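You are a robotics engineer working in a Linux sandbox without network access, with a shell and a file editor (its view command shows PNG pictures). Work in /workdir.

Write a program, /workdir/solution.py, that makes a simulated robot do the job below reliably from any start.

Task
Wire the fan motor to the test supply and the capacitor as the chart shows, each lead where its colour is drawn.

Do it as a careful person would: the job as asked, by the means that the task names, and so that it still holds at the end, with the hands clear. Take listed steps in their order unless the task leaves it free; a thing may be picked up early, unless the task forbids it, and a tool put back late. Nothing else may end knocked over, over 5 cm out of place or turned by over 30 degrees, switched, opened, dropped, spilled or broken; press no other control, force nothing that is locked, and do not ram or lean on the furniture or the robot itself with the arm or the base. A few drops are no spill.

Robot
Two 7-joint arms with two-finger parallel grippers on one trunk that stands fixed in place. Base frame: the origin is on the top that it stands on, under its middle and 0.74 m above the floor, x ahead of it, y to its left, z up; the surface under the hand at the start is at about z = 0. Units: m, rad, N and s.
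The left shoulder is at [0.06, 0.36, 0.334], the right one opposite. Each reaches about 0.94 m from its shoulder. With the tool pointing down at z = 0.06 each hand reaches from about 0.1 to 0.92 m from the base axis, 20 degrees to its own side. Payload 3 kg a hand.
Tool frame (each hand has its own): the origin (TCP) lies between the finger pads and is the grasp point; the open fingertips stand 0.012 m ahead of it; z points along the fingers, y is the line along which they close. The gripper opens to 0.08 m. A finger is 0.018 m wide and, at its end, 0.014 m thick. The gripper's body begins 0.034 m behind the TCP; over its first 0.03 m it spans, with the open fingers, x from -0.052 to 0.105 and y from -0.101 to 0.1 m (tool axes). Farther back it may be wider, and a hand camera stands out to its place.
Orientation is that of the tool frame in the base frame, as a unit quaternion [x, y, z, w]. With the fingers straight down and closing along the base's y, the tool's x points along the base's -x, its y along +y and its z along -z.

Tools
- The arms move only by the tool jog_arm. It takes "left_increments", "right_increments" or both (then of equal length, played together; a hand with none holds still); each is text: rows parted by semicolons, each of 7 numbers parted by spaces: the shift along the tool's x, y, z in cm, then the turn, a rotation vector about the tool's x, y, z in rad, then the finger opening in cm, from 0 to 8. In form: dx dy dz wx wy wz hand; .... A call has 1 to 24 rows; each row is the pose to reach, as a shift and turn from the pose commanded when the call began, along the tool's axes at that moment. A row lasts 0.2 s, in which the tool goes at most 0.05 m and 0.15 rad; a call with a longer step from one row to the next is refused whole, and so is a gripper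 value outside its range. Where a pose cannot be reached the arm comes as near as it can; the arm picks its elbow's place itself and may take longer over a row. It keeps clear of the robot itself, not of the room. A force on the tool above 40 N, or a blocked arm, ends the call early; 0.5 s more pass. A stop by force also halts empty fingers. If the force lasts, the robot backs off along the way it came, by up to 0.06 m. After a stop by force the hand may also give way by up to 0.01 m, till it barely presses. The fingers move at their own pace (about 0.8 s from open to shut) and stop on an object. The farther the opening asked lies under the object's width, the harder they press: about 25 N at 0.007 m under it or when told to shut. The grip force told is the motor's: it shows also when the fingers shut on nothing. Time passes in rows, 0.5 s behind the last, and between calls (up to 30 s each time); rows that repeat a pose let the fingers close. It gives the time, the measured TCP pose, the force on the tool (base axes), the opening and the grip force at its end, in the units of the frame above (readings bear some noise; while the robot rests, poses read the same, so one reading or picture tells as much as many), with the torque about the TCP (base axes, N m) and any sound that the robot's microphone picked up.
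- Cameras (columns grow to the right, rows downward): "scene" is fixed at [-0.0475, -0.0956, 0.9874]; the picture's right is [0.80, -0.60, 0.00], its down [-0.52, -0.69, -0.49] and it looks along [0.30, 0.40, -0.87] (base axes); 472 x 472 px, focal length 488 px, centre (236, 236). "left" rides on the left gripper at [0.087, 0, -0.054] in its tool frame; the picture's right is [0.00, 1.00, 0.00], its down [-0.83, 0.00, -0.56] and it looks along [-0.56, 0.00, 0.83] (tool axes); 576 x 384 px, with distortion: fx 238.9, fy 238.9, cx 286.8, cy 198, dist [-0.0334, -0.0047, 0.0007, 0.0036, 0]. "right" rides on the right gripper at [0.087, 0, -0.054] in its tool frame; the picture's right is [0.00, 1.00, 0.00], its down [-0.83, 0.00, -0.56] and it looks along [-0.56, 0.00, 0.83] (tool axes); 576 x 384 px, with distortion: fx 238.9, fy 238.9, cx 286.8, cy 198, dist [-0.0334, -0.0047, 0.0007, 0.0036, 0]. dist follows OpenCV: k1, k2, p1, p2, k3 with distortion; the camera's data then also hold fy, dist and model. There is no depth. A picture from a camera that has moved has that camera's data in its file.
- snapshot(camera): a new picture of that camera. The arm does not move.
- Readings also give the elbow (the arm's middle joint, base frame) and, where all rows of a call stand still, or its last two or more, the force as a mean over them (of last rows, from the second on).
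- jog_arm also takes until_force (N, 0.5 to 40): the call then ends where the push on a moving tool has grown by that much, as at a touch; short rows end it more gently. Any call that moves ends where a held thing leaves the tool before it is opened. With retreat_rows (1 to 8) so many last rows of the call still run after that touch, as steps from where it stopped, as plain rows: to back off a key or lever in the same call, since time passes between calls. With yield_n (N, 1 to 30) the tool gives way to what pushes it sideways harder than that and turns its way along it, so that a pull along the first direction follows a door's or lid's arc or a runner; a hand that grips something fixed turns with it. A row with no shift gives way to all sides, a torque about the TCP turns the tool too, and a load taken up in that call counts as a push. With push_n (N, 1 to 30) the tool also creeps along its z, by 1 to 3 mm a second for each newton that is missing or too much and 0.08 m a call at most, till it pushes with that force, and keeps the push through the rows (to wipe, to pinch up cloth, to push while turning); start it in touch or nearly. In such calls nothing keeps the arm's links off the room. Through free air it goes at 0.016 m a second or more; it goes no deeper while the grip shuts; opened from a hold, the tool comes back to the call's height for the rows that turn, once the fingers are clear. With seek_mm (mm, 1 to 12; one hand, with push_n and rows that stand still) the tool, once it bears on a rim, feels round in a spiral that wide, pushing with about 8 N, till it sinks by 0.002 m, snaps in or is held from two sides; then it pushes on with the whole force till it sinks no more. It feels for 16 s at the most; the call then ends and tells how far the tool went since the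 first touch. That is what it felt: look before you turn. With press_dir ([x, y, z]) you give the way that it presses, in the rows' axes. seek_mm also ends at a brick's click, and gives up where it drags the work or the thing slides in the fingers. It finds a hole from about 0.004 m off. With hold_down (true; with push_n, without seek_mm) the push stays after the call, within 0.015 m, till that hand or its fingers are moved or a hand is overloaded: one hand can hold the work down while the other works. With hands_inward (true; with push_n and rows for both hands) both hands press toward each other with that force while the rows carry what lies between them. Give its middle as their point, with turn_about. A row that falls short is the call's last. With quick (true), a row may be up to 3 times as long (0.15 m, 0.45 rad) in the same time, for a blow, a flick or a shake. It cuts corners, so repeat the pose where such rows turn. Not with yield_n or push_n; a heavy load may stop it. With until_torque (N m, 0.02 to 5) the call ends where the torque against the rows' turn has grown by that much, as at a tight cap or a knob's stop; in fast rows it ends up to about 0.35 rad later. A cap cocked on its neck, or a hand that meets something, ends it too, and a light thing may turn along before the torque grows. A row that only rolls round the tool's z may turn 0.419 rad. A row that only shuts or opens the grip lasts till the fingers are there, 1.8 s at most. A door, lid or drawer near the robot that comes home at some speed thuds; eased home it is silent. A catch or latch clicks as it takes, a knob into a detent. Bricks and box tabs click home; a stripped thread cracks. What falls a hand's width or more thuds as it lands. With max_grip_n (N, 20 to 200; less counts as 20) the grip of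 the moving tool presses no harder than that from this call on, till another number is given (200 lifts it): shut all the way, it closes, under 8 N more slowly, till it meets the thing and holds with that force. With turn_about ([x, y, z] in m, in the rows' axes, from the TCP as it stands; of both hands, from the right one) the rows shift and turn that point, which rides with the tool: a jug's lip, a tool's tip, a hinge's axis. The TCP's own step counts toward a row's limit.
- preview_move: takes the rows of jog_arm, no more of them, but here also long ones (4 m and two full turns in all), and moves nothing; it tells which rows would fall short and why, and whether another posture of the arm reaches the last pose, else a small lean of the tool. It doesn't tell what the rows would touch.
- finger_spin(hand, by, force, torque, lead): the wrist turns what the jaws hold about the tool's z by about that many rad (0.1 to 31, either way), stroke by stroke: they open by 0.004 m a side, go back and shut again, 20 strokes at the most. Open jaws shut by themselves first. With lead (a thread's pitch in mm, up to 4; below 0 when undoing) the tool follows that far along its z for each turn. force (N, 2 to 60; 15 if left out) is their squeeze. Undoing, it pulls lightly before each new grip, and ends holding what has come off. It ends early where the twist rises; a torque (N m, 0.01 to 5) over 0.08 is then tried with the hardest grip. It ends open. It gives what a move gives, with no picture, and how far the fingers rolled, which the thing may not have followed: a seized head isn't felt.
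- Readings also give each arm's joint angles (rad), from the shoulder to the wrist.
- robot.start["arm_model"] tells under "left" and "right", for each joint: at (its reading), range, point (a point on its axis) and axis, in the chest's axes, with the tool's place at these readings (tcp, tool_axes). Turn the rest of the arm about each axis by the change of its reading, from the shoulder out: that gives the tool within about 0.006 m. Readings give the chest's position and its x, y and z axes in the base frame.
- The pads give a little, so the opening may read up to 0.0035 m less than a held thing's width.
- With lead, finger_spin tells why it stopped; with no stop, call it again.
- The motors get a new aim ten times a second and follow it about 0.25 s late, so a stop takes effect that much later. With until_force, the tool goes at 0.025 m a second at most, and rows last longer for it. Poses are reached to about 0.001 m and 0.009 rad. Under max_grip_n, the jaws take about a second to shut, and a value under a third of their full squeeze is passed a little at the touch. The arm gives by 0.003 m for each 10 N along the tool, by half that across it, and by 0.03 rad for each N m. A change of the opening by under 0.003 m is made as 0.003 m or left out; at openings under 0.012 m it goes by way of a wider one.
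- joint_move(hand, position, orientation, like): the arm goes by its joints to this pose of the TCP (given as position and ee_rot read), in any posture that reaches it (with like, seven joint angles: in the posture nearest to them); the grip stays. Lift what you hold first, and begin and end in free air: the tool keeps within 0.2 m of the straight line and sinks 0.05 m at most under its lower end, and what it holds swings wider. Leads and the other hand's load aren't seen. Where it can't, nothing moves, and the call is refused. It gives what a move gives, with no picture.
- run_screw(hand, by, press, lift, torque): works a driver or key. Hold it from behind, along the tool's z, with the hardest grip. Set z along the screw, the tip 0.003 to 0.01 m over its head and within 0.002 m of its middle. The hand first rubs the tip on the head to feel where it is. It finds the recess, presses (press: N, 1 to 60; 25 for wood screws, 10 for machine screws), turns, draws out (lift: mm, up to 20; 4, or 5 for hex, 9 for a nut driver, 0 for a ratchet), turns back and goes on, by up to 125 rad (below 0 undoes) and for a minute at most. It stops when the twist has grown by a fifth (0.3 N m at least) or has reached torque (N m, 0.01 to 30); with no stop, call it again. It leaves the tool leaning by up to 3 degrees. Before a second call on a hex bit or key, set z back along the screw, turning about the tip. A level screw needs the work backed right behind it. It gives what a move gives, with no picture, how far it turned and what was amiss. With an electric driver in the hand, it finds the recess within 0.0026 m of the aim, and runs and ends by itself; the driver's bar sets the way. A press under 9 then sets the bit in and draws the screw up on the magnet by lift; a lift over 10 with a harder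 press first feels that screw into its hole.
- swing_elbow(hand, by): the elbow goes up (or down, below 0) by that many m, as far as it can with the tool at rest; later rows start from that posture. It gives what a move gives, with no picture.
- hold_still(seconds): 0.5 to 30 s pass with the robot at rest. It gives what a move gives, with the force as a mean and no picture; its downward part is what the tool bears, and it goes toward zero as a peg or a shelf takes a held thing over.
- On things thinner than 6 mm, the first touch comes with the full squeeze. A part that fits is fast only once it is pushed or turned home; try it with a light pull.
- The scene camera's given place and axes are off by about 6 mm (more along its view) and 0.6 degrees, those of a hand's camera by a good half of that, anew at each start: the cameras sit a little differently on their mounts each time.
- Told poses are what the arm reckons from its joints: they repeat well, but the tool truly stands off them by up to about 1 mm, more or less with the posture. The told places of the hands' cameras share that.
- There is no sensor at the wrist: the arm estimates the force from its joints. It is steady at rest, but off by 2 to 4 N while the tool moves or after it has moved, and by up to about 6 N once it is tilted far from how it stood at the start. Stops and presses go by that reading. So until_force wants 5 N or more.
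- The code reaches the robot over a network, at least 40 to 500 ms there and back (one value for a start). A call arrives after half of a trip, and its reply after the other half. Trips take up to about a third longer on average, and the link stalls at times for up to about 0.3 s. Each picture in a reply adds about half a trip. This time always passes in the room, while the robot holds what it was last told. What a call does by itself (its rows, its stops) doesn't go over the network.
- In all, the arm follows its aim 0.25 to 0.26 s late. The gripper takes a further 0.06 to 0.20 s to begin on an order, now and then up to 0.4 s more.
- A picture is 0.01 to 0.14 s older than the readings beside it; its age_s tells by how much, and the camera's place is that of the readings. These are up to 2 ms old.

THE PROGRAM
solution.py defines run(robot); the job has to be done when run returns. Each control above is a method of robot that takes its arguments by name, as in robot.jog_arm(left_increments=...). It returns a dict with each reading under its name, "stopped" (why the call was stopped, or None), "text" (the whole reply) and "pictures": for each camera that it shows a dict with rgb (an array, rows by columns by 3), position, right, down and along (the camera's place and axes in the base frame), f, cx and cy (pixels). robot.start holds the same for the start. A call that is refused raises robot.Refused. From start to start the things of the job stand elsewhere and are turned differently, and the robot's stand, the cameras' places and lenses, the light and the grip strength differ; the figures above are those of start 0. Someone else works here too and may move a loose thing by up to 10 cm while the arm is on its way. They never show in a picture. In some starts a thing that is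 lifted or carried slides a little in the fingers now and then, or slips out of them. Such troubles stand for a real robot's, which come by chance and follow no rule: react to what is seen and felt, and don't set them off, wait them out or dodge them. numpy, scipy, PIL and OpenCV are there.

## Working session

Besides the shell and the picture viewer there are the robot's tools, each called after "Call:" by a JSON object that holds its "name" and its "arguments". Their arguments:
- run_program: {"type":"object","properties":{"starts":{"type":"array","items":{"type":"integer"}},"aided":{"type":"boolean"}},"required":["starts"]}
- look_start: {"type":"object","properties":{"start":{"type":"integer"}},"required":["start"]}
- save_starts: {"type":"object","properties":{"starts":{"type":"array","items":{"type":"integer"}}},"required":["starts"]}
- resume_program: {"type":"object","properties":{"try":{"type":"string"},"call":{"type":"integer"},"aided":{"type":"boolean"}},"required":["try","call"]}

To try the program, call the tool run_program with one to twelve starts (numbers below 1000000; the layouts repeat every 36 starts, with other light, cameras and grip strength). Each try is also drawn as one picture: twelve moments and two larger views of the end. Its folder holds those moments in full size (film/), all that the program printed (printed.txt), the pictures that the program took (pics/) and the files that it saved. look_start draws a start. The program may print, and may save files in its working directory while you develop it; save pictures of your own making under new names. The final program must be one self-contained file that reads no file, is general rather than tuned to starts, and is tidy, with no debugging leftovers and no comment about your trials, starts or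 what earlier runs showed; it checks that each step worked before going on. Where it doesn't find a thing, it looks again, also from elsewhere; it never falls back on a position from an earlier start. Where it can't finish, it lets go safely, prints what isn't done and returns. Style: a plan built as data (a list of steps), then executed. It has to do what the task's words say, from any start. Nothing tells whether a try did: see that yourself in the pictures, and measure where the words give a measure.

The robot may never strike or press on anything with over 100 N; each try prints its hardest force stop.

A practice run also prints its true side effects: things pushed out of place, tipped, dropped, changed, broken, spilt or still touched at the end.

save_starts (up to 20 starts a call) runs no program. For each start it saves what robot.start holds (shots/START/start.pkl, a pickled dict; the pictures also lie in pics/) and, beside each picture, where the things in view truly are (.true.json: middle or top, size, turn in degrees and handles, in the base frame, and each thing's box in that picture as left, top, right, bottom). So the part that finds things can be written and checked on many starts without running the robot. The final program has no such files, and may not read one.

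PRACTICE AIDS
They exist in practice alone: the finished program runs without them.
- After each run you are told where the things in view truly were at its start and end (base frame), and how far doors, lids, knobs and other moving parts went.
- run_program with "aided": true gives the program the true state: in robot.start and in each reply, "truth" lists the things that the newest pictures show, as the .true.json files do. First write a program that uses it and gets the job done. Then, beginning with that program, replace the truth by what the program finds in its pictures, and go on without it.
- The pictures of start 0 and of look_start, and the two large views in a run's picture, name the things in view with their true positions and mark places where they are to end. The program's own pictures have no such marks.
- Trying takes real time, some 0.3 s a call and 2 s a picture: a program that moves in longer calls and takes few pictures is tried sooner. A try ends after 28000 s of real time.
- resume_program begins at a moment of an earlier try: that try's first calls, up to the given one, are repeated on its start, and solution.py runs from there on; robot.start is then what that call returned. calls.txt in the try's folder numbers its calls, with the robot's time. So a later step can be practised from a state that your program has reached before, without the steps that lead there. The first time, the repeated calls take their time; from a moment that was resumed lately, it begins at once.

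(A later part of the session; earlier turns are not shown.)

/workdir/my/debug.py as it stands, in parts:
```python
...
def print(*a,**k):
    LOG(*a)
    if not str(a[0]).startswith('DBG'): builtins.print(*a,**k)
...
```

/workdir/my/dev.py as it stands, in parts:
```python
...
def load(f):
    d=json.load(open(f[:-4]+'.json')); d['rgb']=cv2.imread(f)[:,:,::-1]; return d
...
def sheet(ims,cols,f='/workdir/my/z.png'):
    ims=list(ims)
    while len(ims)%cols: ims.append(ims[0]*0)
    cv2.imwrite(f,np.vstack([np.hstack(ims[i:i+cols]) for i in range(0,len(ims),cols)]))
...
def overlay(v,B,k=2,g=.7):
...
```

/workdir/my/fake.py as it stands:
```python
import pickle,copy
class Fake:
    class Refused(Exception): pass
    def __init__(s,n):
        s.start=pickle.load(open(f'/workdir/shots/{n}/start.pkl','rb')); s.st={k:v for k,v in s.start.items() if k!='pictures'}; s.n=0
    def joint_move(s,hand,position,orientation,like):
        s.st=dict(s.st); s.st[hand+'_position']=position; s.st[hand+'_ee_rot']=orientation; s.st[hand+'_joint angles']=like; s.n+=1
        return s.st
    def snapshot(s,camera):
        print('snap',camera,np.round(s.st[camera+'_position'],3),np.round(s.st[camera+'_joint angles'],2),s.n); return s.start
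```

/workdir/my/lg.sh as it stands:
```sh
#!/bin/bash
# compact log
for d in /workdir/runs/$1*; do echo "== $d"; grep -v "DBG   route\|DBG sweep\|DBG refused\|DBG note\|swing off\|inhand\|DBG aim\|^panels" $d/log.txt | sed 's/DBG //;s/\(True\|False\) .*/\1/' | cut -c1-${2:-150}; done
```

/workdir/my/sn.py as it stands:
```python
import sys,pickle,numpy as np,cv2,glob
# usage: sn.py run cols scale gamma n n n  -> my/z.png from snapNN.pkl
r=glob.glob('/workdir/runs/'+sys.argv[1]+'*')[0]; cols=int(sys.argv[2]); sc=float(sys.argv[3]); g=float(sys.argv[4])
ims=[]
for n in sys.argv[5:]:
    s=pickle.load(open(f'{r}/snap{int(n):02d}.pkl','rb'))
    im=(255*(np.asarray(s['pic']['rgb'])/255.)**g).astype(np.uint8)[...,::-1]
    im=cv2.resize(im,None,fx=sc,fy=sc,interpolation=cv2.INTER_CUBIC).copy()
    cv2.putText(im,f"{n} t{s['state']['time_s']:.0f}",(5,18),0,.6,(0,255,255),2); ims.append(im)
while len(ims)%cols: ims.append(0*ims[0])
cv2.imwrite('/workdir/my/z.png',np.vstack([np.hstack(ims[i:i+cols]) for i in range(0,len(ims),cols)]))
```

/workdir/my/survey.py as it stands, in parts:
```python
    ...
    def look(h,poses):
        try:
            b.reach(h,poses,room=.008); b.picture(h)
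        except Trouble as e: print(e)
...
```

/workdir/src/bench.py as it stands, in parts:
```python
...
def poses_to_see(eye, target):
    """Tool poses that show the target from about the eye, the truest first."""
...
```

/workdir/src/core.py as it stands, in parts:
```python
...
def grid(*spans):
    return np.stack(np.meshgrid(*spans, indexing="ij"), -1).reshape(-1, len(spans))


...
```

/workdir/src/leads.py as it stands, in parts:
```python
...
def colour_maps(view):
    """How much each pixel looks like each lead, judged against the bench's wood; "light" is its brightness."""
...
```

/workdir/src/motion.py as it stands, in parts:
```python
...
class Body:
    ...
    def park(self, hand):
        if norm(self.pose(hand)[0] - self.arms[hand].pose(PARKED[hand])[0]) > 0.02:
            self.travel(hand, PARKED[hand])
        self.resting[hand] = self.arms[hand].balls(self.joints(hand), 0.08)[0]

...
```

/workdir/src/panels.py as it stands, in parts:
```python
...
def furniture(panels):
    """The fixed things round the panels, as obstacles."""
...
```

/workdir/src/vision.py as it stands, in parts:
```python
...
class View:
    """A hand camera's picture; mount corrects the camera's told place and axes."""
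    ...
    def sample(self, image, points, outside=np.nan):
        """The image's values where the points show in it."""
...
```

```bash
cd /workdir; grep -v "DBG   route" runs/022_start19/log.txt | cut -c1-210 | head -90
```

```text
DBG refused left [2.39, -1.1, -1.1, 2.94, -1.0, 1.81, -3.6] [2.06, -0.84, -1.0, 2.78, -0.06, 1.16, -2.92] [0.008, 0.047] it found no way there; nothing moved
DBG sweep True [-0.11  0.13  0.12  0.01  0.11 -0.07 -0.11] [0.109 0.152 0.215] None
DBG sweep True [-0.06  0.08  0.06  0.01  0.04 -0.08 -0.05] [0.166 0.185 0.191] None
panels [[0.2608, 0.6451], [0.2604, 0.4899], [0.2601, 0.2248]] mounts {'left': [2.8, 0.1, -3.1, 17.2, 6.3, -2.8], 'right': [1.9, 0.0, -3.9, -0.3, 0.2, -0.6]} t 67.3 rbbrybyb
DBG note 7 yel(0.165,0.263,57)28 yel(0.207,0.234,57)28 blu(0.366,0.113,84)4
GO yellow(0.165,0.263,57) r1/35 skew -> socket cost 7.8 t 76 snap 7
DBG note 8 yel(0.166,0.263,55)28 yel(0.207,0.234,57)28 blu(0.366,0.113,84)4
DBG aim [ 1.1  0.7 -0.9] 1.05
   grip inhand [ 7.7  0.5 -0.3] tilt 90 w 0.0119 t 106.8
DBG sweep True [-0.14  0.05  0.14  0.02  0.07  0.06 -0.16] [0.169 0.216 0.046] None
DBG sweep True [-0.15  0.07  0.14  0.02  0.    0.07 -0.1 ] [0.201 0.218 0.052] None
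DBG sweep True [-0.11  0.06  0.11  0.01 -0.03  0.07 -0.05] [0.21  0.237 0.057] None
   before inhand [ 7.5  0.7 -0.6] tilt 90 w 0.0119 t 119.6
DBG push FEED [-7.7 -0.4  1. ] True ): it sank and bears again, or is held from two sides; the com
DBG note 9 yel(0.215,0.234,41)28 blu(0.367,0.112,84)28 blu(0.418,0.108,84)28
GO yellow(0.215,0.234,41) l1/-15 cable12 -> (0.220,0.110,30) cost 12.3 t 141 snap 9
DBG note 10 yel(0.215,0.234,41)28 blu(0.367,0.112,84)28 blu(0.418,0.108,84)28
DBG aim [-0.  1. -0.] 1.5
DBG down [-10.8   0.3 -40.6] [-0.3, 4.7, 2.0] None
the fingers did not get down to the yellow lead
DBG note 11 yel(0.214,0.233,42)28 blu(0.367,0.112,84)28 blu(0.419,0.108,84)28
GO yellow(0.214,0.233,42) l0/-15 cable12 -> (0.195,0.160,90) cost 9.1 t 167 snap 11
DBG refused left [0.62, 0.25, 0.25, 2.76, -2.69, -0.34, -2.67] [0.82, -0.06, -0.08, 2.74, -1.48, 0.13, -1.3] [0.003, 0.053] it found no way there; nothing moved
DBG sweep True [ 0.08  0.   -0.08 -0.    0.01 -0.01 -0.  ] [0.232 0.054 0.108] None
DBG sweep True [-0.01  0.01  0.03 -0.02 -0.08 -0.    0.1 ] [0.163 0.101 0.082] None
DBG sweep True [-0.05  0.    0.07 -0.   -0.04  0.01  0.08] [0.117 0.167 0.075] None
DBG note 12 yel(0.214,0.233,42)28 blu(0.367,0.112,84)28 blu(0.419,0.108,84)28
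DBG aim [-0.1  1.  -0. ] 1.48
DBG down [ 14.1  -2.4 -55.5] [-0.7, 2.1, 1.0] None
the fingers did not get down to the yellow lead
DBG note 13 yel(0.214,0.234,42)28 blu(0.367,0.112,84)28 blu(0.419,0.108,83)28
GO yellow(0.214,0.234,42) l1/-15 cable13 -> (0.170,0.160,90) cost 10.1 t 204 snap 13
DBG note 14 yel(0.214,0.234,42)28 blu(0.367,0.112,84)28 blu(0.419,0.108,83)28
DBG aim [ 0.  0. -0.] 1.5
   grip inhand [ 1.3 -0.5  0.7] tilt 90 w 0.002 t 226.0
DBG sweep True [ 0.21 -0.01 -0.26  0.05  0.29 -0.04 -0.32] [0.116 0.097 0.041] None
DBG sweep True [ 0.15 -0.02 -0.19  0.04  0.23 -0.03 -0.24] [0.138 0.033 0.042] None
DBG note 15 
DBG note 16 yel(0.248,0.131,17)11
GO yellow(0.248,0.131,17) l0/0  -> (0.195,0.135,60) cost 5.5 t 253 snap 16
DBG note 17 yel(0.249,0.132,18)9
DBG aim [0.6 0.3 0.9] 1.03
   grip inhand [ 0.7 -0.5  0.8] tilt 90 w 0.0122 t 273.0
DBG sweep True [ 0.11  0.   -0.15  0.04  0.23 -0.01 -0.27] [0.208 0.116 0.042] None
DBG sweep True [ 0.14  0.   -0.19  0.05  0.27 -0.01 -0.31] [0.184 0.116 0.042] None
DBG note 18 yel(0.213,0.130,13)11
GO yellow(0.213,0.130,13) l0/10  -> socket cost 6.1 t 290 snap 18
DBG note 19 yel(0.215,0.130,13)11
DBG aim [1.3 0.1 0.4] 0.98
   grip inhand [-0.1 -0.8  0.7] tilt 90 w 0.0122 t 311.7
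DBG sweep True [-0.35  0.    0.36 -0.   -0.02 -0.    0.02] [0.185 0.173 0.092] None
DBG swing off left [-0.35  0.    0.35 -0.   -0.01 -0.    0.01]
DBG sweep True [-0.51  0.02  0.47 -0.01  0.12  0.02 -0.15] [0.236 0.256 0.121] None
DBG sweep False [-0.02 -0.12  0.13  0.03 -0.19 -0.06  0.37] [0.246 0.391 0.101] stopped in row 11 (left hand): the force on the tool changed by as much as was asked; the commanded pose now lies on the row's lin
the left hand was held up on its way
DBG sweep True [ 0.04 -0.03 -0.03  0.01 -0.05 -0.    0.05] [0.258 0.28  0.126] None
DBG sweep True [ 0.18  0.   -0.18 -0.    0.   -0.   -0.  ] [0.189 0.186 0.094] None
DBG sweep True [ 0.04  0.01 -0.06 -0.01  0.06 -0.   -0.08] [0.196 0.126 0.076] None
DBG note 20 yel(0.216,0.129,0)7
GO yellow(0.216,0.129,0) l0/10  -> socket cost 10.9 t 362 snap 20
DBG note 21 yel(0.216,0.129,2)7
DBG aim [-0.2  0.   1.3] 0.98
   grip inhand [-0.8 -0.1  0.4] tilt 90 w 0.0122 t 383.9
DBG sweep True [-0.16 -0.04  0.09 -0.02  0.18  0.01 -0.24] [0.199 0.169 0.121] None
DBG sweep True [-0.02  0.05  0.06  0.02 -0.12 -0.01  0.16] [0.214 0.256 0.099] None
DBG sweep False [-0.    0.15  0.12  0.01 -0.19 -0.07  0.39] [0.251 0.387 0.1  ] stopped in row 12 (left hand): the force on the tool changed by as much as was asked; the commanded pose now lies on the row's lin
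the left hand was held up on its way
DBG sweep False [ 0.    0.01  0.01  0.01 -0.03 -0.    0.02] [0.213 0.258 0.099] None
DBG sweep True [ 0.06  0.01 -0.05 -0.   -0.02 -0.01  0.03] [0.199 0.168 0.12 ] None
DBG sweep True [ 0.06 -0.   -0.09 -0.01  0.09  0.   -0.12] [0.198 0.128 0.076] None
DBG note 22 yel(0.215,0.128,-9)7
GO yellow(0.215,0.128,-9) l1/20  -> socket cost 9.5 t 430 snap 22
DBG note 23 yel(0.213,0.128,-8)10
DBG aim [-2.4 -0.1  1.7] 0.98
   grip inhand [ 1.8 -0.2  0.8] tilt 90 w 0.0122 t 451.8
DBG sweep True [-0.2   0.04  0.27 -0.06 -0.27  0.02  0.34] [0.194 0.168 0.086] None
DBG sweep True [ 0.34 -0.07 -0.38  0.05  0.22 -0.06 -0.27] [0.211 0.267 0.096] None
DBG sweep True [ 0.08 -0.02 -0.1   0.01  0.08 -0.01 -0.09] [0.233 0.388 0.092] None
DBG sweep False [ 0.3  -0.13 -0.03  0.13  0.1   0.07  0.14] [0.222 0.41  0.09 ] stopped in row 3 (left hand): the force on the tool changed by as much as was asked; the commanded pose now lies on the row's line
the left hand was held up on its way
DBG sweep True [ 0.08 -0.03 -0.11  0.02  0.1  -0.01 -0.12] [0.237 0.348 0.094] None
DBG sweep True [ 0.04 -0.01 -0.05  0.    0.02 -0.01 -0.03] [0.208 0.255 0.098] None
DBG sweep True [-0.07  0.03  0.11 -0.04 -0.16  0.01  0.2 ] [0.194 0.169 0.085] None
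DBG sweep True [ 0.2   0.   -0.2   0.    0.    0.02 -0.01] [0.192 0.132 0.077] None
DBG note 24 yel(0.214,0.127,-15)11
GO yellow(0.214,0.127,-15) l1/20  -> socket cost 9.5 t 502 snap 24
DBG note 25 yel(0.214,0.127,-15)11
DBG aim [-0.5  0.   0.4] 0.99
   grip inhand [1.2 0.2 0.6] tilt 90 w 0.0122 t 516.0
DBG sweep True [-0.03  0.01  0.06 -0.02 -0.1   0.01  0.12] [0.194 0.172 0.087] None
```

```bash
cd /workdir; for r in 019_start5 020_start0 020_start13 021_start0 022_start5 022_start19; do echo "== $r"; ls runs/$r | tr '\n' ' ' | cut -c1-200; echo; tail -4 runs/$r/printed.txt | cut -c1-300; done; bash my/lg.sh 022_start5 170; tail -3 runs/022_start5/calls.txt; python - <<'E'
import cv2
a=cv2.imread('/workdir/runs/022_start5/film.png')[600:,120:520]; b=cv2.imread('/workdir/runs/022_start19/film.png')[600:,120:520]; c=cv2.imread('/workdir/runs/021_start0/film.png')[600:,120:520]
import numpy as np
cv2.imwrite('/workdir/my/z.png',np.hstack([cv2.resize(x[90:340,60:340],None,fx=2,fy=2,interpolation=cv2.INTER_CUBIC) for x in (a,b,c)]))
E
```

```text
== 019_start5
calls.txt film.png log.txt printed.txt solution.py 

[0.095 0.    0.2  ] [-0.057  0.123] every row is in reach
nopost (0.0, 0.2, 0.03)
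nopost (0.0, 0.2, 0.12)
[0.13 0.   0.03] [-0.062  0.038] left hand would fall short: row 1 (row 1: the arm would meet the robot's body; short by 0.007 m and 0.0 rad; no clear posture reaches the last pose from here; it does with the tool turned by [-0.192, 
== 020_start0
cal.json calls.txt film.png log.txt printed.txt solution.py 

the fingers did not get down to the blue lead
the fingers did not get down to the blue lead
the fingers did not get down to the blue lead
no plug is in START
== 020_start13
cal.json calls.txt film.png log.txt printed.txt solution.py 

the red lead is not where it was
the fingers did not get down to the red lead
the red lead is not where it was
no plug is in MAIN
== 021_start0
cal.json calls.txt film.png log.txt printed.txt solution.py 

the left arm found no way
the left arm found no way
no plug is in START
the fingers did not get down to the red lead
== 022_start5
cal.json calls.txt film.png log.txt printed.txt snap06.pkl snap07.pkl snap08.pkl snap09.pkl snap10.pkl snap11.pkl snap12.pkl snap13.pkl snap14.pkl snap15.pkl snap16.pkl snap17.pkl snap18.pkl snap19.pk

the left hand was held up on its way
the left arm was stopped: stopped (left hand): the arm was blocked (arm near the robot's body); the commanded pose is now the measured one
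== 022_start19
cal.json calls.txt film.png log.txt printed.txt snap06.pkl snap07.pkl snap08.pkl snap09.pkl snap10.pkl snap11.pkl snap12.pkl snap13.pkl snap14.pkl snap15.pkl snap16.pkl snap17.pkl snap18.pkl snap19.pk

the left hand was held up on its way
the left arm was stopped: stopped (left hand): the arm was blocked (arm near the robot's body); the commanded pose is now the measured one
no way START 2 [([0.243, 0.415, 0.778], 14)]
no plug is in START
== /workdir/runs/022_start5
GO yellow(0.091,0.203,112) l0/10  -> socket cost 5.1 t 58 snap 7
push FEED [-0.5 -0.4  0.3] True
GO yellow(0.226,0.205,4) l0/10 skew -> socket cost 9.2 t 108 snap 9
push LINK [4.4 0.3 1.8] True
GO blue(0.306,0.109,57) l1/20  -> socket cost 2.9 t 176 snap 11
push OUT [-2.9 -0.1  0.3] True
GO blue(0.322,0.074,-8) l1/6  -> socket cost 8.6 t 213 snap 13
the left hand was held up on its way
GO blue(0.303,0.080,-32) l0/-20  -> (0.295,0.035,-30) cost 0.5 t 281 snap 15
GO blue(0.285,0.047,-43) l0/-20  -> (0.270,0.010,-30) cost 0.2 t 308 snap 17
GO blue(0.261,0.019,-54) l1/6  -> socket cost 11.6 t 328 snap 19
the left arm was stopped: stopped (left hand): the arm was blocked (arm near the robot's body); the commanded pose is now the measured one
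GO blue(0.256,0.029,-55) l1/6  -> socket cost 15.5 t 399 snap 21
push START [-2.7  0.1 -1.2] True
GO black(0.156,0.733,-82) l1/35  -> socket cost 3.2 t 460 snap 24
push NEUTRAL [-1.2  0.6  0.4] True
GO black(0.042,0.621,-114) l1/35  -> socket cost 3.4 t 495 snap 26
push COMMON [-2.3  0.4  1. ] True
GO red(0.392,0.740,-82) l1/35  -> socket cost 1.2 t 542 snap 28
push LIVE [-1.4  0.5  0.5] True
GO red(0.347,0.779,1) l1/35 skew -> socket cost 10.4 t 590 snap 30
push MAIN [-5.6  0.5  0.8] True
end 642.1 ['COMMON', 'FEED', 'LINK', 'LIVE', 'MAIN', 'NEUTRAL', 'OUT', 'START']
294 638.2 s joint_move
295 640.1 s joint_move
296 642.1 s joint_move
```

View /workdir/my/z.png

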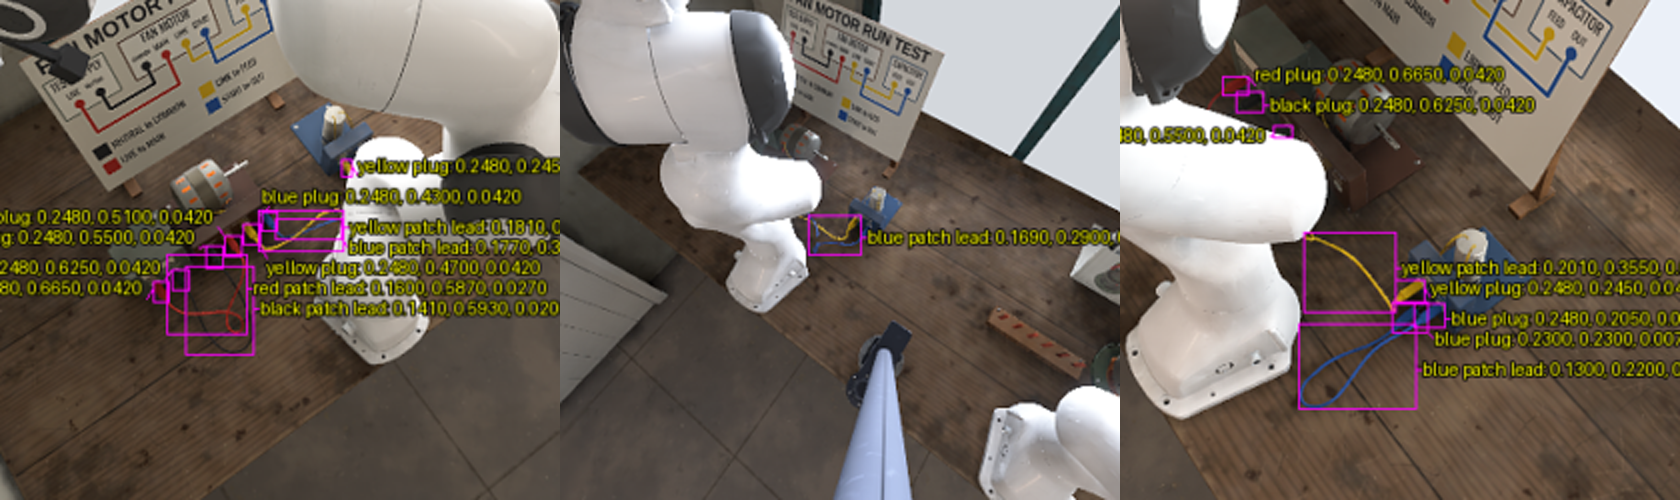

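```bash
cd /workdir; cat > my/e_look.py <<'E'
for f in ('src/core','src/motion','src/vision','src/leads','src/panels','src/bench','src/plan','src/task','my/debug'): exec(compile(open(f'/workdir/{f}.py').read(),f,'exec'))
def run(robot):
    import json
    st=pickle.load(open('/workdir/shots/5/start.pkl','rb'))
    for k in ('arm_model','pictures'):
        if not robot.start.get(k): robot.start[k]=st[k]
    job=Job(robot); b,be=job.body,job.bench
    cal=json.load(open('/workdir/runs/022_start5/cal.json'))
    be.panels=np.array(cal['panels']); be.mounts={h:np.array(m) for h,m in cal['mounts'].items()}; b.furniture=furniture(be.panels)
    b.opening={h:.03 for h in HANDS}
    for hand,eye,t in (('right',(.16,.12,.17),(.15,.36,.03)),('right',(.3,.33,.24),(.15,.35,.02)),('left',(.15,.62,.17),(.15,.36,.03))):
        v=be.look(hand,poses_to_see(np.array(eye),np.array(t))); print(hand,v is not None)
    for h in HANDS: b.park(h)
E
cp my/e_look.py solution.py; ls shots | tr '\n' ' '
```

```text
0 1 10 11 12 13 14 15 16 17 18 19 2 20 21 22 23 24 25 26 27 28 29 3 30 31 32 33 34 35 4 5 6 7 8 9 
```

Call:
{"name": "resume_program", "arguments": {"try": "022_start5", "call": 296, "aided": true}}

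```text
start 5: the program ran to its end; ended at 672 s after 16 calls; force stops 1, the hardest at 61 N; side effects: rt yellow lead is still touched; picture: runs/023_start5/film.png
truly, at the start (base frame, m): black patch lead middle [0.111, 0.849, 0.003]; black plug middle [0.102, 0.735, 0.007], turned -171.0 degrees; black plug middle [0.154, 0.744, 0.007], turned -171.0 degrees; red patch lead middle [0.399, 0.865, 0.003]; red plug middle [0.39, 0.751, 0.007], turned -171.0 degrees; red plug middle [0.442, 0.759, 0.007], turned -171.0 degrees; blue patch lead middle [0.264, -0.008, 0.003]; blue plug middle [0.3, 0.1, 0.007], turned -32.0 degrees; blue plug middle [0.344, 0.073, 0.007], turned -32.0 degrees
truly, at the end (base frame, m): black patch lead middle [0.141, 0.593, 0.02]; black plug middle [0.248, 0.55, 0.042], turned -90.0 degrees; black plug middle [0.248, 0.625, 0.042], turned -90.0 degrees; red patch lead middle [0.16, 0.587, 0.027]; red plug middle [0.248, 0.665, 0.042], turned -90.0 degrees; red plug middle [0.248, 0.51, 0.042], turned -90.0 degrees; yellow patch lead middle [0.181, 0.345, 0.052]; yellow plug middle [0.248, 0.245, 0.042], turned -90.0 degrees; yellow plug middle [0.248, 0.47, 0.042], turned -90.0 degrees; blue patch lead middle [0.177, 0.312, 0.033]; blue plug middle [0.248, 0.205, 0.042], turned -90.0 degrees; blue plug middle [0.248, 0.43, 0.042], turned -90.0 degrees
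right True
right True
left True
```

```bash
cd /workdir; ls runs/023_start5 runs/023_start5/pics; python my/sn.py 023_start5 2 1.3 .8 1 2 3
```

```text
runs/023_start5:
calls.txt
film
film.png
log.txt
pics
printed.txt
snap01.pkl
snap02.pkl
snap03.pkl
solution.py

runs/023_start5/pics:
346_right.json
346_right.png
354_right.json
354_right.png
358_left.json
358_left.png
```

View /workdir/my/z.png

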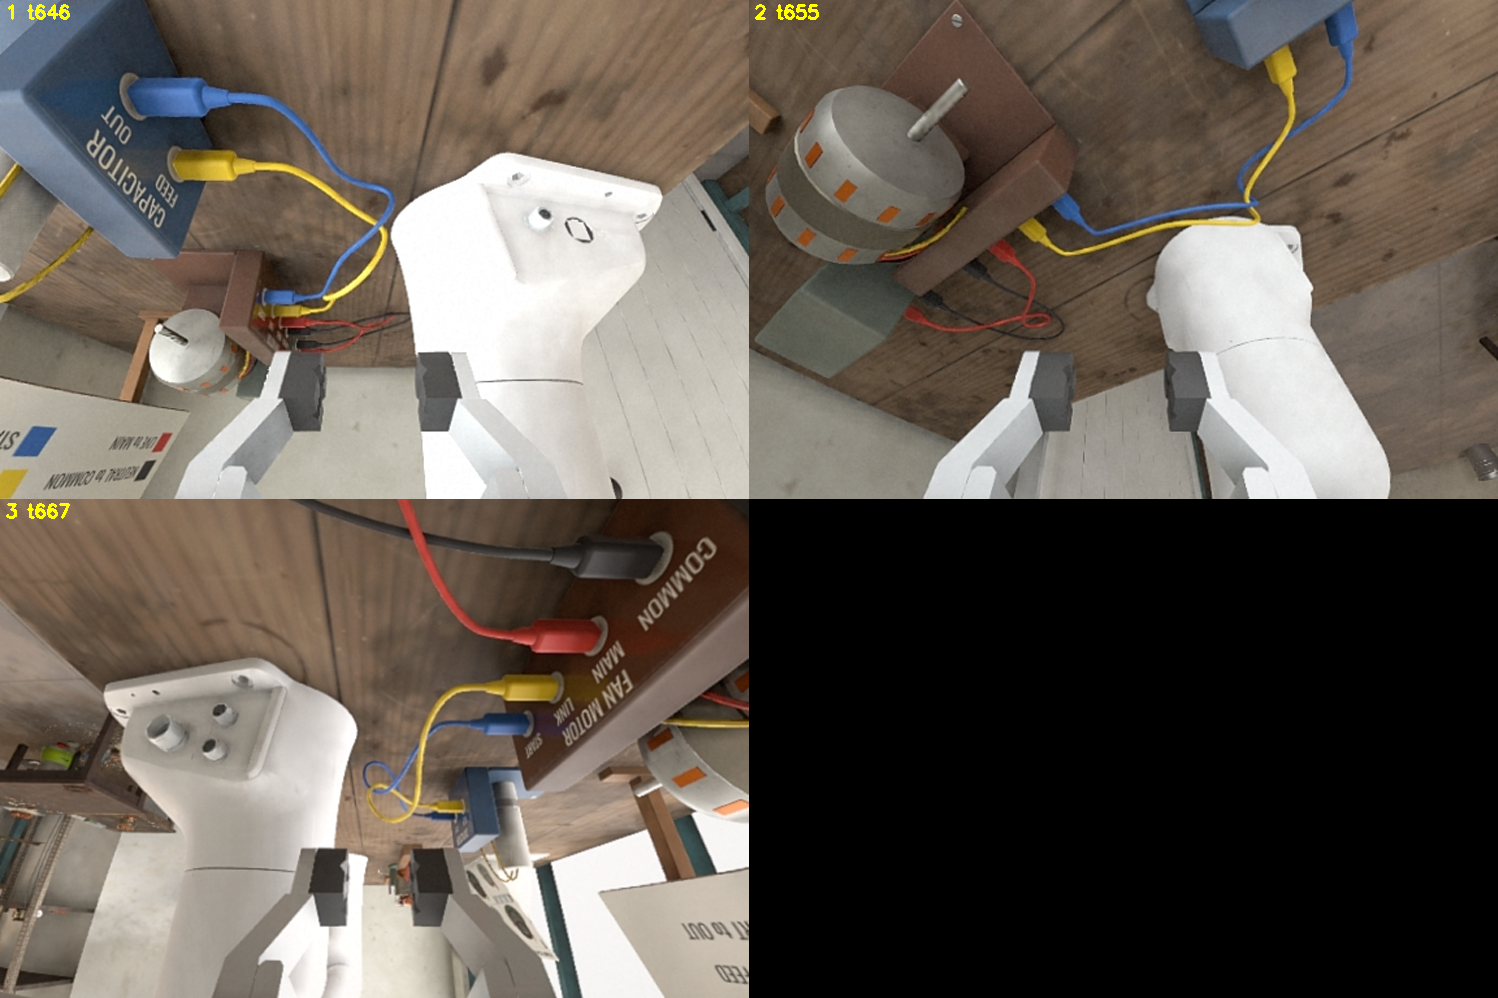

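```bash
cd /workdir; cat my/dev.py
python - <<'E'
import pickle
s=pickle.load(open('/workdir/runs/023_start5/snap02.pkl','rb'))
for t in s['truth']: print({k:v for k,v in t.items() if k!='box'})
E
python -c "import mujoco" ; python -c "import numba"; which gcc g++ cc
```

```text
import glob,json,sys,time,pickle,os
for f in ('src/core','src/motion','src/vision','src/leads','src/panels','src/bench','src/plan','src/task'): exec(open(f'/workdir/{f}.py').read())
np.set_printoptions(precision=4,suppress=True,linewidth=170)
def load(f):
    d=json.load(open(f[:-4]+'.json')); d['rgb']=cv2.imread(f)[:,:,::-1]; return d
def pics(run,cam='left'): return [f for f in sorted(glob.glob(f'/workdir/runs/{run}/pics/*_{cam}.png')) if '/000_' not in f]
def truth_plugs(n):
    out={}
    for f in glob.glob(f'/workdir/shots/{n%36}/pics/*.true.json')+glob.glob(f'/workdir/runs/007_start{n}/pics/*.true.json'):
        for t in json.load(open(f))['things']:
            if t['name'].endswith(' plug') and 'yaw' in t:
                d=heading(np.radians(t['yaw']+90)); out[tuple(np.round(t['centre'][:2],2))]=(t['name'].split()[0],np.array(t['centre'])*[1,1,0]+[0,0,.0065]+.012*d,np.arctan2(d[1],d[0]))
    return list(out.values())
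OFFS={**{n:(0,0) for n in range(36)},4:(-.05,-.05),32:(-.05,0),10:(-.05,.05),27:(-.05,.05),29:(-.05,.05),2:(0,-.05),11:(0,-.05),25:(0,-.05)}
def draw(v,items,name=None,k=1):
    im=(255*(v.rgb/255)**.8).astype(np.uint8)[:,:,::-1].copy()
    if k!=1: im=cv2.resize(im,None,fx=k,fy=k,interpolation=cv2.INTER_CUBIC)
    for spot,txt in items:
        P=(v.project(place(spot,np.array([(.018,0),(0,0),(0,.0065),(-.028,.0065),(-.028,-.0065),(0,-.0065),(0,0)])))+.5)*k-.5
        cv2.polylines(im,[np.round(P*8).astype(np.int32)],False,(0,255,0),1,cv2.LINE_AA,3); cv2.putText(im,txt,tuple(int(a) for a in P[0]+6),0,.35,(255,255,255),1)
    if name: cv2.putText(im,name,(3,12),0,.45,(0,255,255),1)
    return im
def sheet(ims,cols,f='/workdir/my/z.png'):
    ims=list(ims)
    while len(ims)%cols: ims.append(ims[0]*0)
    cv2.imwrite(f,np.vstack([np.hstack(ims[i:i+cols]) for i in range(0,len(ims),cols)]))
def crop(v,spot,txt='',half=.04,S=250,img=None):
    c=v.project(place(spot,np.array([(-.01,0)])))[0]; h=max(int(half*v.focal[0]/abs((place(spot,np.zeros((1,2)))[0]-v.position)@v.axes[:,2])),12); k=S/(2*h); x0,y0=int(c[0])-h,int(c[1])-h
    src=(255*(v.rgb/255)**.8).astype(np.uint8)[:,:,::-1] if img is None else cv2.cvtColor((np.clip(img,0,1)*255).astype(np.uint8),cv2.COLOR_GRAY2BGR)
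    im=cv2.resize(cv2.copyMakeBorder(src,400,400,400,400,0)[y0+400:y0+400+2*h,x0+400:x0+400+2*h],(S,S),interpolation=cv2.INTER_CUBIC)
    P=(v.project(place(spot,np.array([(.018,0),(0,.0065),(-.028,.0065),(-.028,-.0065),(0,-.0065)])))+.5-[x0,y0])*k-.5
    for p in P: cv2.circle(im,tuple(int(round(a)) for a in p),1,(0,255,0),-1)
    cv2.putText(im,txt,(3,12),0,.4,(0,255,255),1); return im
def overlay(v,B,k=2,g=.7):
    im=cv2.resize((255*(v.rgb/255)**g).astype(np.uint8)[:,:,::-1],None,fx=k,fy=k,interpolation=cv2.INTER_CUBIC)
    def line(P):
        if (((P-v.position)@v.axes[:,2])<.03).any(): return
        cv2.polylines(im,[np.round(((v.project(P)+.5)*k-.5)*8).astype(np.int32)],False,(0,255,0),1,cv2.LINE_AA,3)
    for b in B:
        if b.round_about is not None:
            a=np.linspace(0,2*PI,30); j=b.round_about
            for s in (-1,1):
                L=np.zeros((30,3)); L[:,j]=s*b.half[j]; L[:,j-1]=np.cos(a)*b.half[j-1]; L[:,j-2]=np.sin(a)*b.half[j-1]; line(b.middle+L@b.axes.T)
            continue
        for j in range(3):
            for s in ((1,1),(1,-1),(-1,1),(-1,-1)):
                L=np.zeros((8,3)); L[:,j]=np.linspace(-1,1,8); L[:,j-1],L[:,j-2]=s; line(b.middle+(L*b.half)@b.axes.T)
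    return im

def DEBUG(*a): pass
def true_panels(n):
    ox,oy=OFFS[n%36]; return np.array([[.26+ox,.645+oy],[.26+ox,.49+oy],[.26+ox,.225+oy]])
CHART=dict(LIVE='red',MAIN='red',NEUTRAL='black',COMMON='black',LINK='yellow',FEED='yellow',START='blue',OUT='blue')
exec(open('/workdir/my/fake.py').read())
def fake_job(n):
    j=Job(Fake(n%36)); j.bench.panels=true_panels(n); j.body.furniture=furniture(j.bench.panels); j.bench.chart=CHART
    j.bench.loose=[Plug(c,np.r_[f[:2],y],np.array([np.r_[(f-heading(y)*(.052+.01*k))[:2],y] for k in range(12)]),0) for c,f,y in truth_plugs(n)]
    return j
{'name': 'black patch lead', 'centre': [0.141, 0.593, 0.02], 'corners': [[0.219, 0.55, 0.042], [0.219, 0.625, 0.042], [0.088, 0.624, 0.003], [0.085, 0.575, 0.005]], 'top_z': 0.042}
{'name': 'black plug', 'centre': [0.248, 0.55, 0.042], 'size': [0.013, 0.013, 0.06], 'yaw': -90.0, 'tilt': 90, 'foot_top_z': [0.034, 0.05]}
{'name': 'black plug', 'centre': [0.248, 0.625, 0.042], 'size': [0.013, 0.013, 0.06], 'yaw': -90.0, 'tilt': 90, 'foot_top_z': [0.034, 0.05]}
{'name': 'red patch lead', 'centre': [0.16, 0.587, 0.027], 'corners': [[0.111, 0.576, 0.004], [0.219, 0.51, 0.043], [0.219, 0.665, 0.042], [0.11, 0.596, 0.005]], 'top_z': 0.043}
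{'name': 'red plug', 'centre': [0.248, 0.665, 0.042], 'size': [0.013, 0.013, 0.06], 'yaw': -90.0, 'tilt': 90, 'foot_top_z': [0.033, 0.051]}
{'name': 'red plug', 'centre': [0.248, 0.51, 0.042], 'size': [0.013, 0.013, 0.06], 'yaw': -90.0, 'tilt': 89, 'foot_top_z': [0.034, 0.05]}
{'name': 'yellow patch lead', 'centre': [0.181, 0.345, 0.052], 'corners': [[0.143, 0.3, 0.05], [0.219, 0.245, 0.042], [0.219, 0.47, 0.042], [0.201, 0.466, 0.04]], 'top_z': 0.082}
{'name': 'yellow plug', 'centre': [0.248, 0.245, 0.042], 'size': [0.013, 0.013, 0.06], 'yaw': -90.0, 'tilt': 90, 'foot_top_z': [0.035, 0.049]}
{'name': 'yellow plug', 'centre': [0.248, 0.47, 0.042], 'size': [0.013, 0.013, 0.06], 'yaw': -90.0, 'tilt': 90, 'foot_top_z': [0.033, 0.051]}
{'name': 'blue patch lead', 'centre': [0.177, 0.312, 0.033], 'corners': [[0.198, 0.21, 0.039], [0.219, 0.205, 0.042], [0.219, 0.43, 0.042], [0.201, 0.427, 0.04]], 'top_z': 0.048}
{'name': 'blue plug', 'centre': [0.248, 0.205, 0.042], 'size': [0.013, 0.013, 0.06], 'yaw': -90.0, 'tilt': 90, 'foot_top_z': [0.034, 0.049]}
{'name': 'blue plug', 'centre': [0.248, 0.43, 0.042], 'size': [0.013, 0.013, 0.06], 'yaw': -90.0, 'tilt': 90, 'foot_top_z': [0.034, 0.05]}Traceback (most recent call last):
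  File "<string>", line 1, in <module>
    import numba
ModuleNotFoundError: No module named 'numba'
which: no gcc in (/usr/local/sbin:/usr/local/bin:/usr/sbin:/usr/bin:/sbin:/bin)
which: no g++ in (/usr/local/sbin:/usr/local/bin:/usr/sbin:/usr/bin:/sbin:/bin)
which: no cc in (/usr/local/sbin:/usr/local/bin:/usr/sbin:/usr/bin:/sbin:/bin)
```

```bash
cd /workdir; python my/sn.py 022_start19 3 .85 .7 9 16 18 19 20 22 24 25 26
```

```text
(no output)
```

View /workdir/my/z.png

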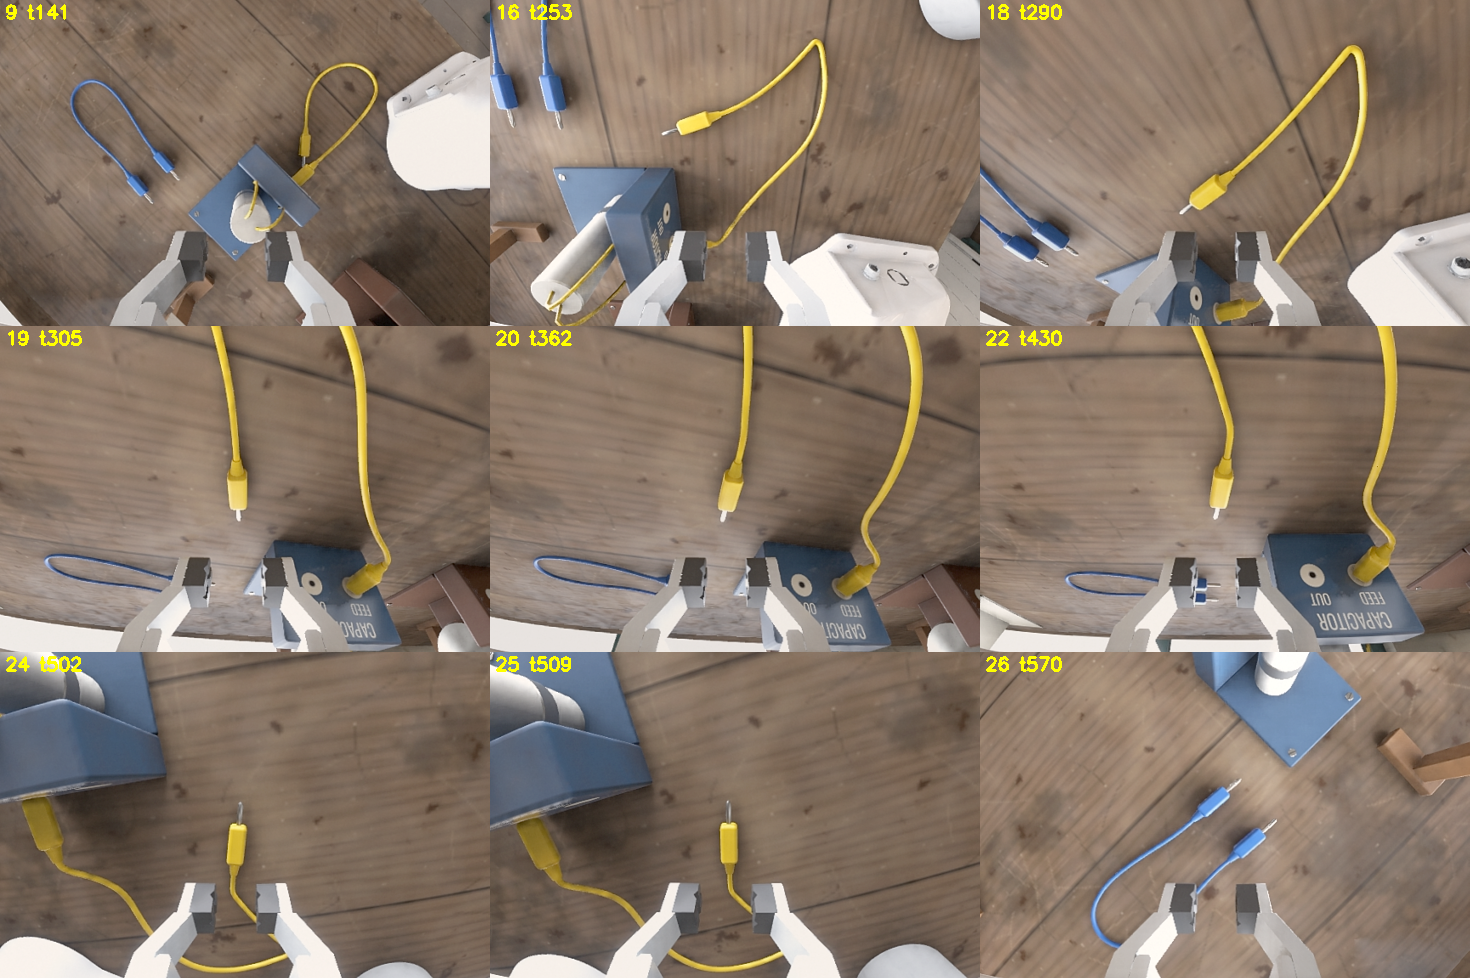

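```bash
cd /workdir; cat > my/tri.py <<'E'
exec(open('/workdir/my/dev.py').read())
def views(run,ns):
    r=glob.glob('/workdir/runs/'+run+'*')[0]; out=[]
    for n in ns:
        s=pickle.load(open(f'{r}/snap{int(n):02d}.pkl','rb')); out.append((View(s['pic'],s['mounts'][s['hand']]),s))
    return out
if __name__=='__main__':
    V=views(sys.argv[1],sys.argv[2:])
    P=grid(np.arange(.1,.3,.0015),np.arange(.2,.48,.0015),np.arange(0,.13,.0015))
    for c in ('yellow','blue'):
        m=np.min([v.sample(cv2.dilate(colour_maps(v)[c],np.ones((3,3))),P,0.0) for v,_ in V],0)
        Q=P[m>.6]; print(c,len(Q))
        for y in np.arange(.2,.48,.012):
            q=Q[np.abs(Q[:,1]-y)<.004]
            if len(q): mm=np.median(q,0); print(mm.round(3),'r',np.hypot(q[:,0]-.06,q[:,1]-.36).mean().round(3),q.std(0).round(3)[[0,2]])
E
python my/tri.py 023_start5 1 2 3
```

```text
yellow 9909
[0.237 0.239 0.042] r 0.215 [0.005 0.002]
[0.232 0.248 0.042] r 0.202 [0.014 0.004]
[0.189 0.26  0.04 ] r 0.163 [0.003 0.002]
[0.18  0.272 0.038] r 0.148 [0.003 0.002]
[0.172 0.284 0.038] r 0.135 [0.003 0.002]
[0.156 0.298 0.038] r 0.113 [0.007 0.01 ]
[0.151 0.308 0.07 ] r 0.106 [0.007 0.009]
[0.166 0.32  0.08 ] r 0.109 [0.011 0.013]
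[0.177 0.332 0.081] r 0.115 [0.012 0.013]
[0.183 0.344 0.078] r 0.122 [0.006 0.006]
[0.187 0.356 0.076] r 0.128 [0.005 0.005]
[0.19  0.368 0.074] r 0.133 [0.007 0.008]
[0.187 0.38  0.063] r 0.129 [0.004 0.005]
[0.186 0.392 0.057] r 0.13 [0.002 0.003]
[0.186 0.404 0.052] r 0.133 [0.002 0.004]
[0.186 0.416 0.048] r 0.138 [0.002 0.004]
[0.187 0.428 0.045] r 0.144 [0.002 0.004]
[0.189 0.44  0.044] r 0.152 [0.002 0.003]
[0.193 0.452 0.042] r 0.161 [0.002 0.003]
[0.232 0.466 0.044] r 0.197 [0.017 0.004]
[0.237 0.475 0.044] r 0.209 [0.009 0.004]
blue 5011
[0.238 0.202 0.04 ] r 0.238 [0.006 0.003]
[0.238 0.211 0.044] r 0.232 [0.007 0.003]
[0.28  0.25  0.005] r 0.246 [0.002 0.004]
[0.285 0.259 0.003] r 0.245 [0.005 0.012]
[0.177 0.272 0.021] r 0.173 [0.05  0.012]
[0.172 0.281 0.018] r 0.137 [0.001 0.001]
[0.159 0.295 0.009] r 0.118 [0.001 0.001]
[0.157 0.308 0.047] r 0.11 [0.002 0.001]
[0.168 0.323 0.046] r 0.114 [0.001 0.001]
[0.169 0.332 0.046] r 0.112 [0.005 0.007]
[0.175 0.344 0.045] r 0.119 [0.01  0.014]
[0.178 0.356 0.042] r 0.118 [0.002 0.002]
[0.181 0.368 0.04 ] r 0.121 [0.001 0.002]
[0.184 0.38  0.039] r 0.125 [0.001 0.002]
[0.184 0.389 0.04 ] r 0.127 [0.    0.001]
[0.195 0.417 0.038] r 0.146 [0.002 0.002]
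[0.234 0.428 0.042] r 0.184 [0.013 0.004]
[0.237 0.439 0.044] r 0.194 [0.006 0.003]
```

```bash
cd /workdir; cat > my/t10.py <<'E'
exec(open('/workdir/my/tri.py').read().split("if __name__")[0])
V=views('023_start5',[1,2,3])
B=[Box((-r,-r,z0),(r,r,z1),(.06,.36,0),round_about=2) for r,z0,z1 in((.083,0.0,.05),(.098,.05,.0501),(.055,.14,.1401))]
sheet([overlay(v,B,1.3) for v,_ in V],2)
E
python my/t10.py
```

```text
(no output)
```

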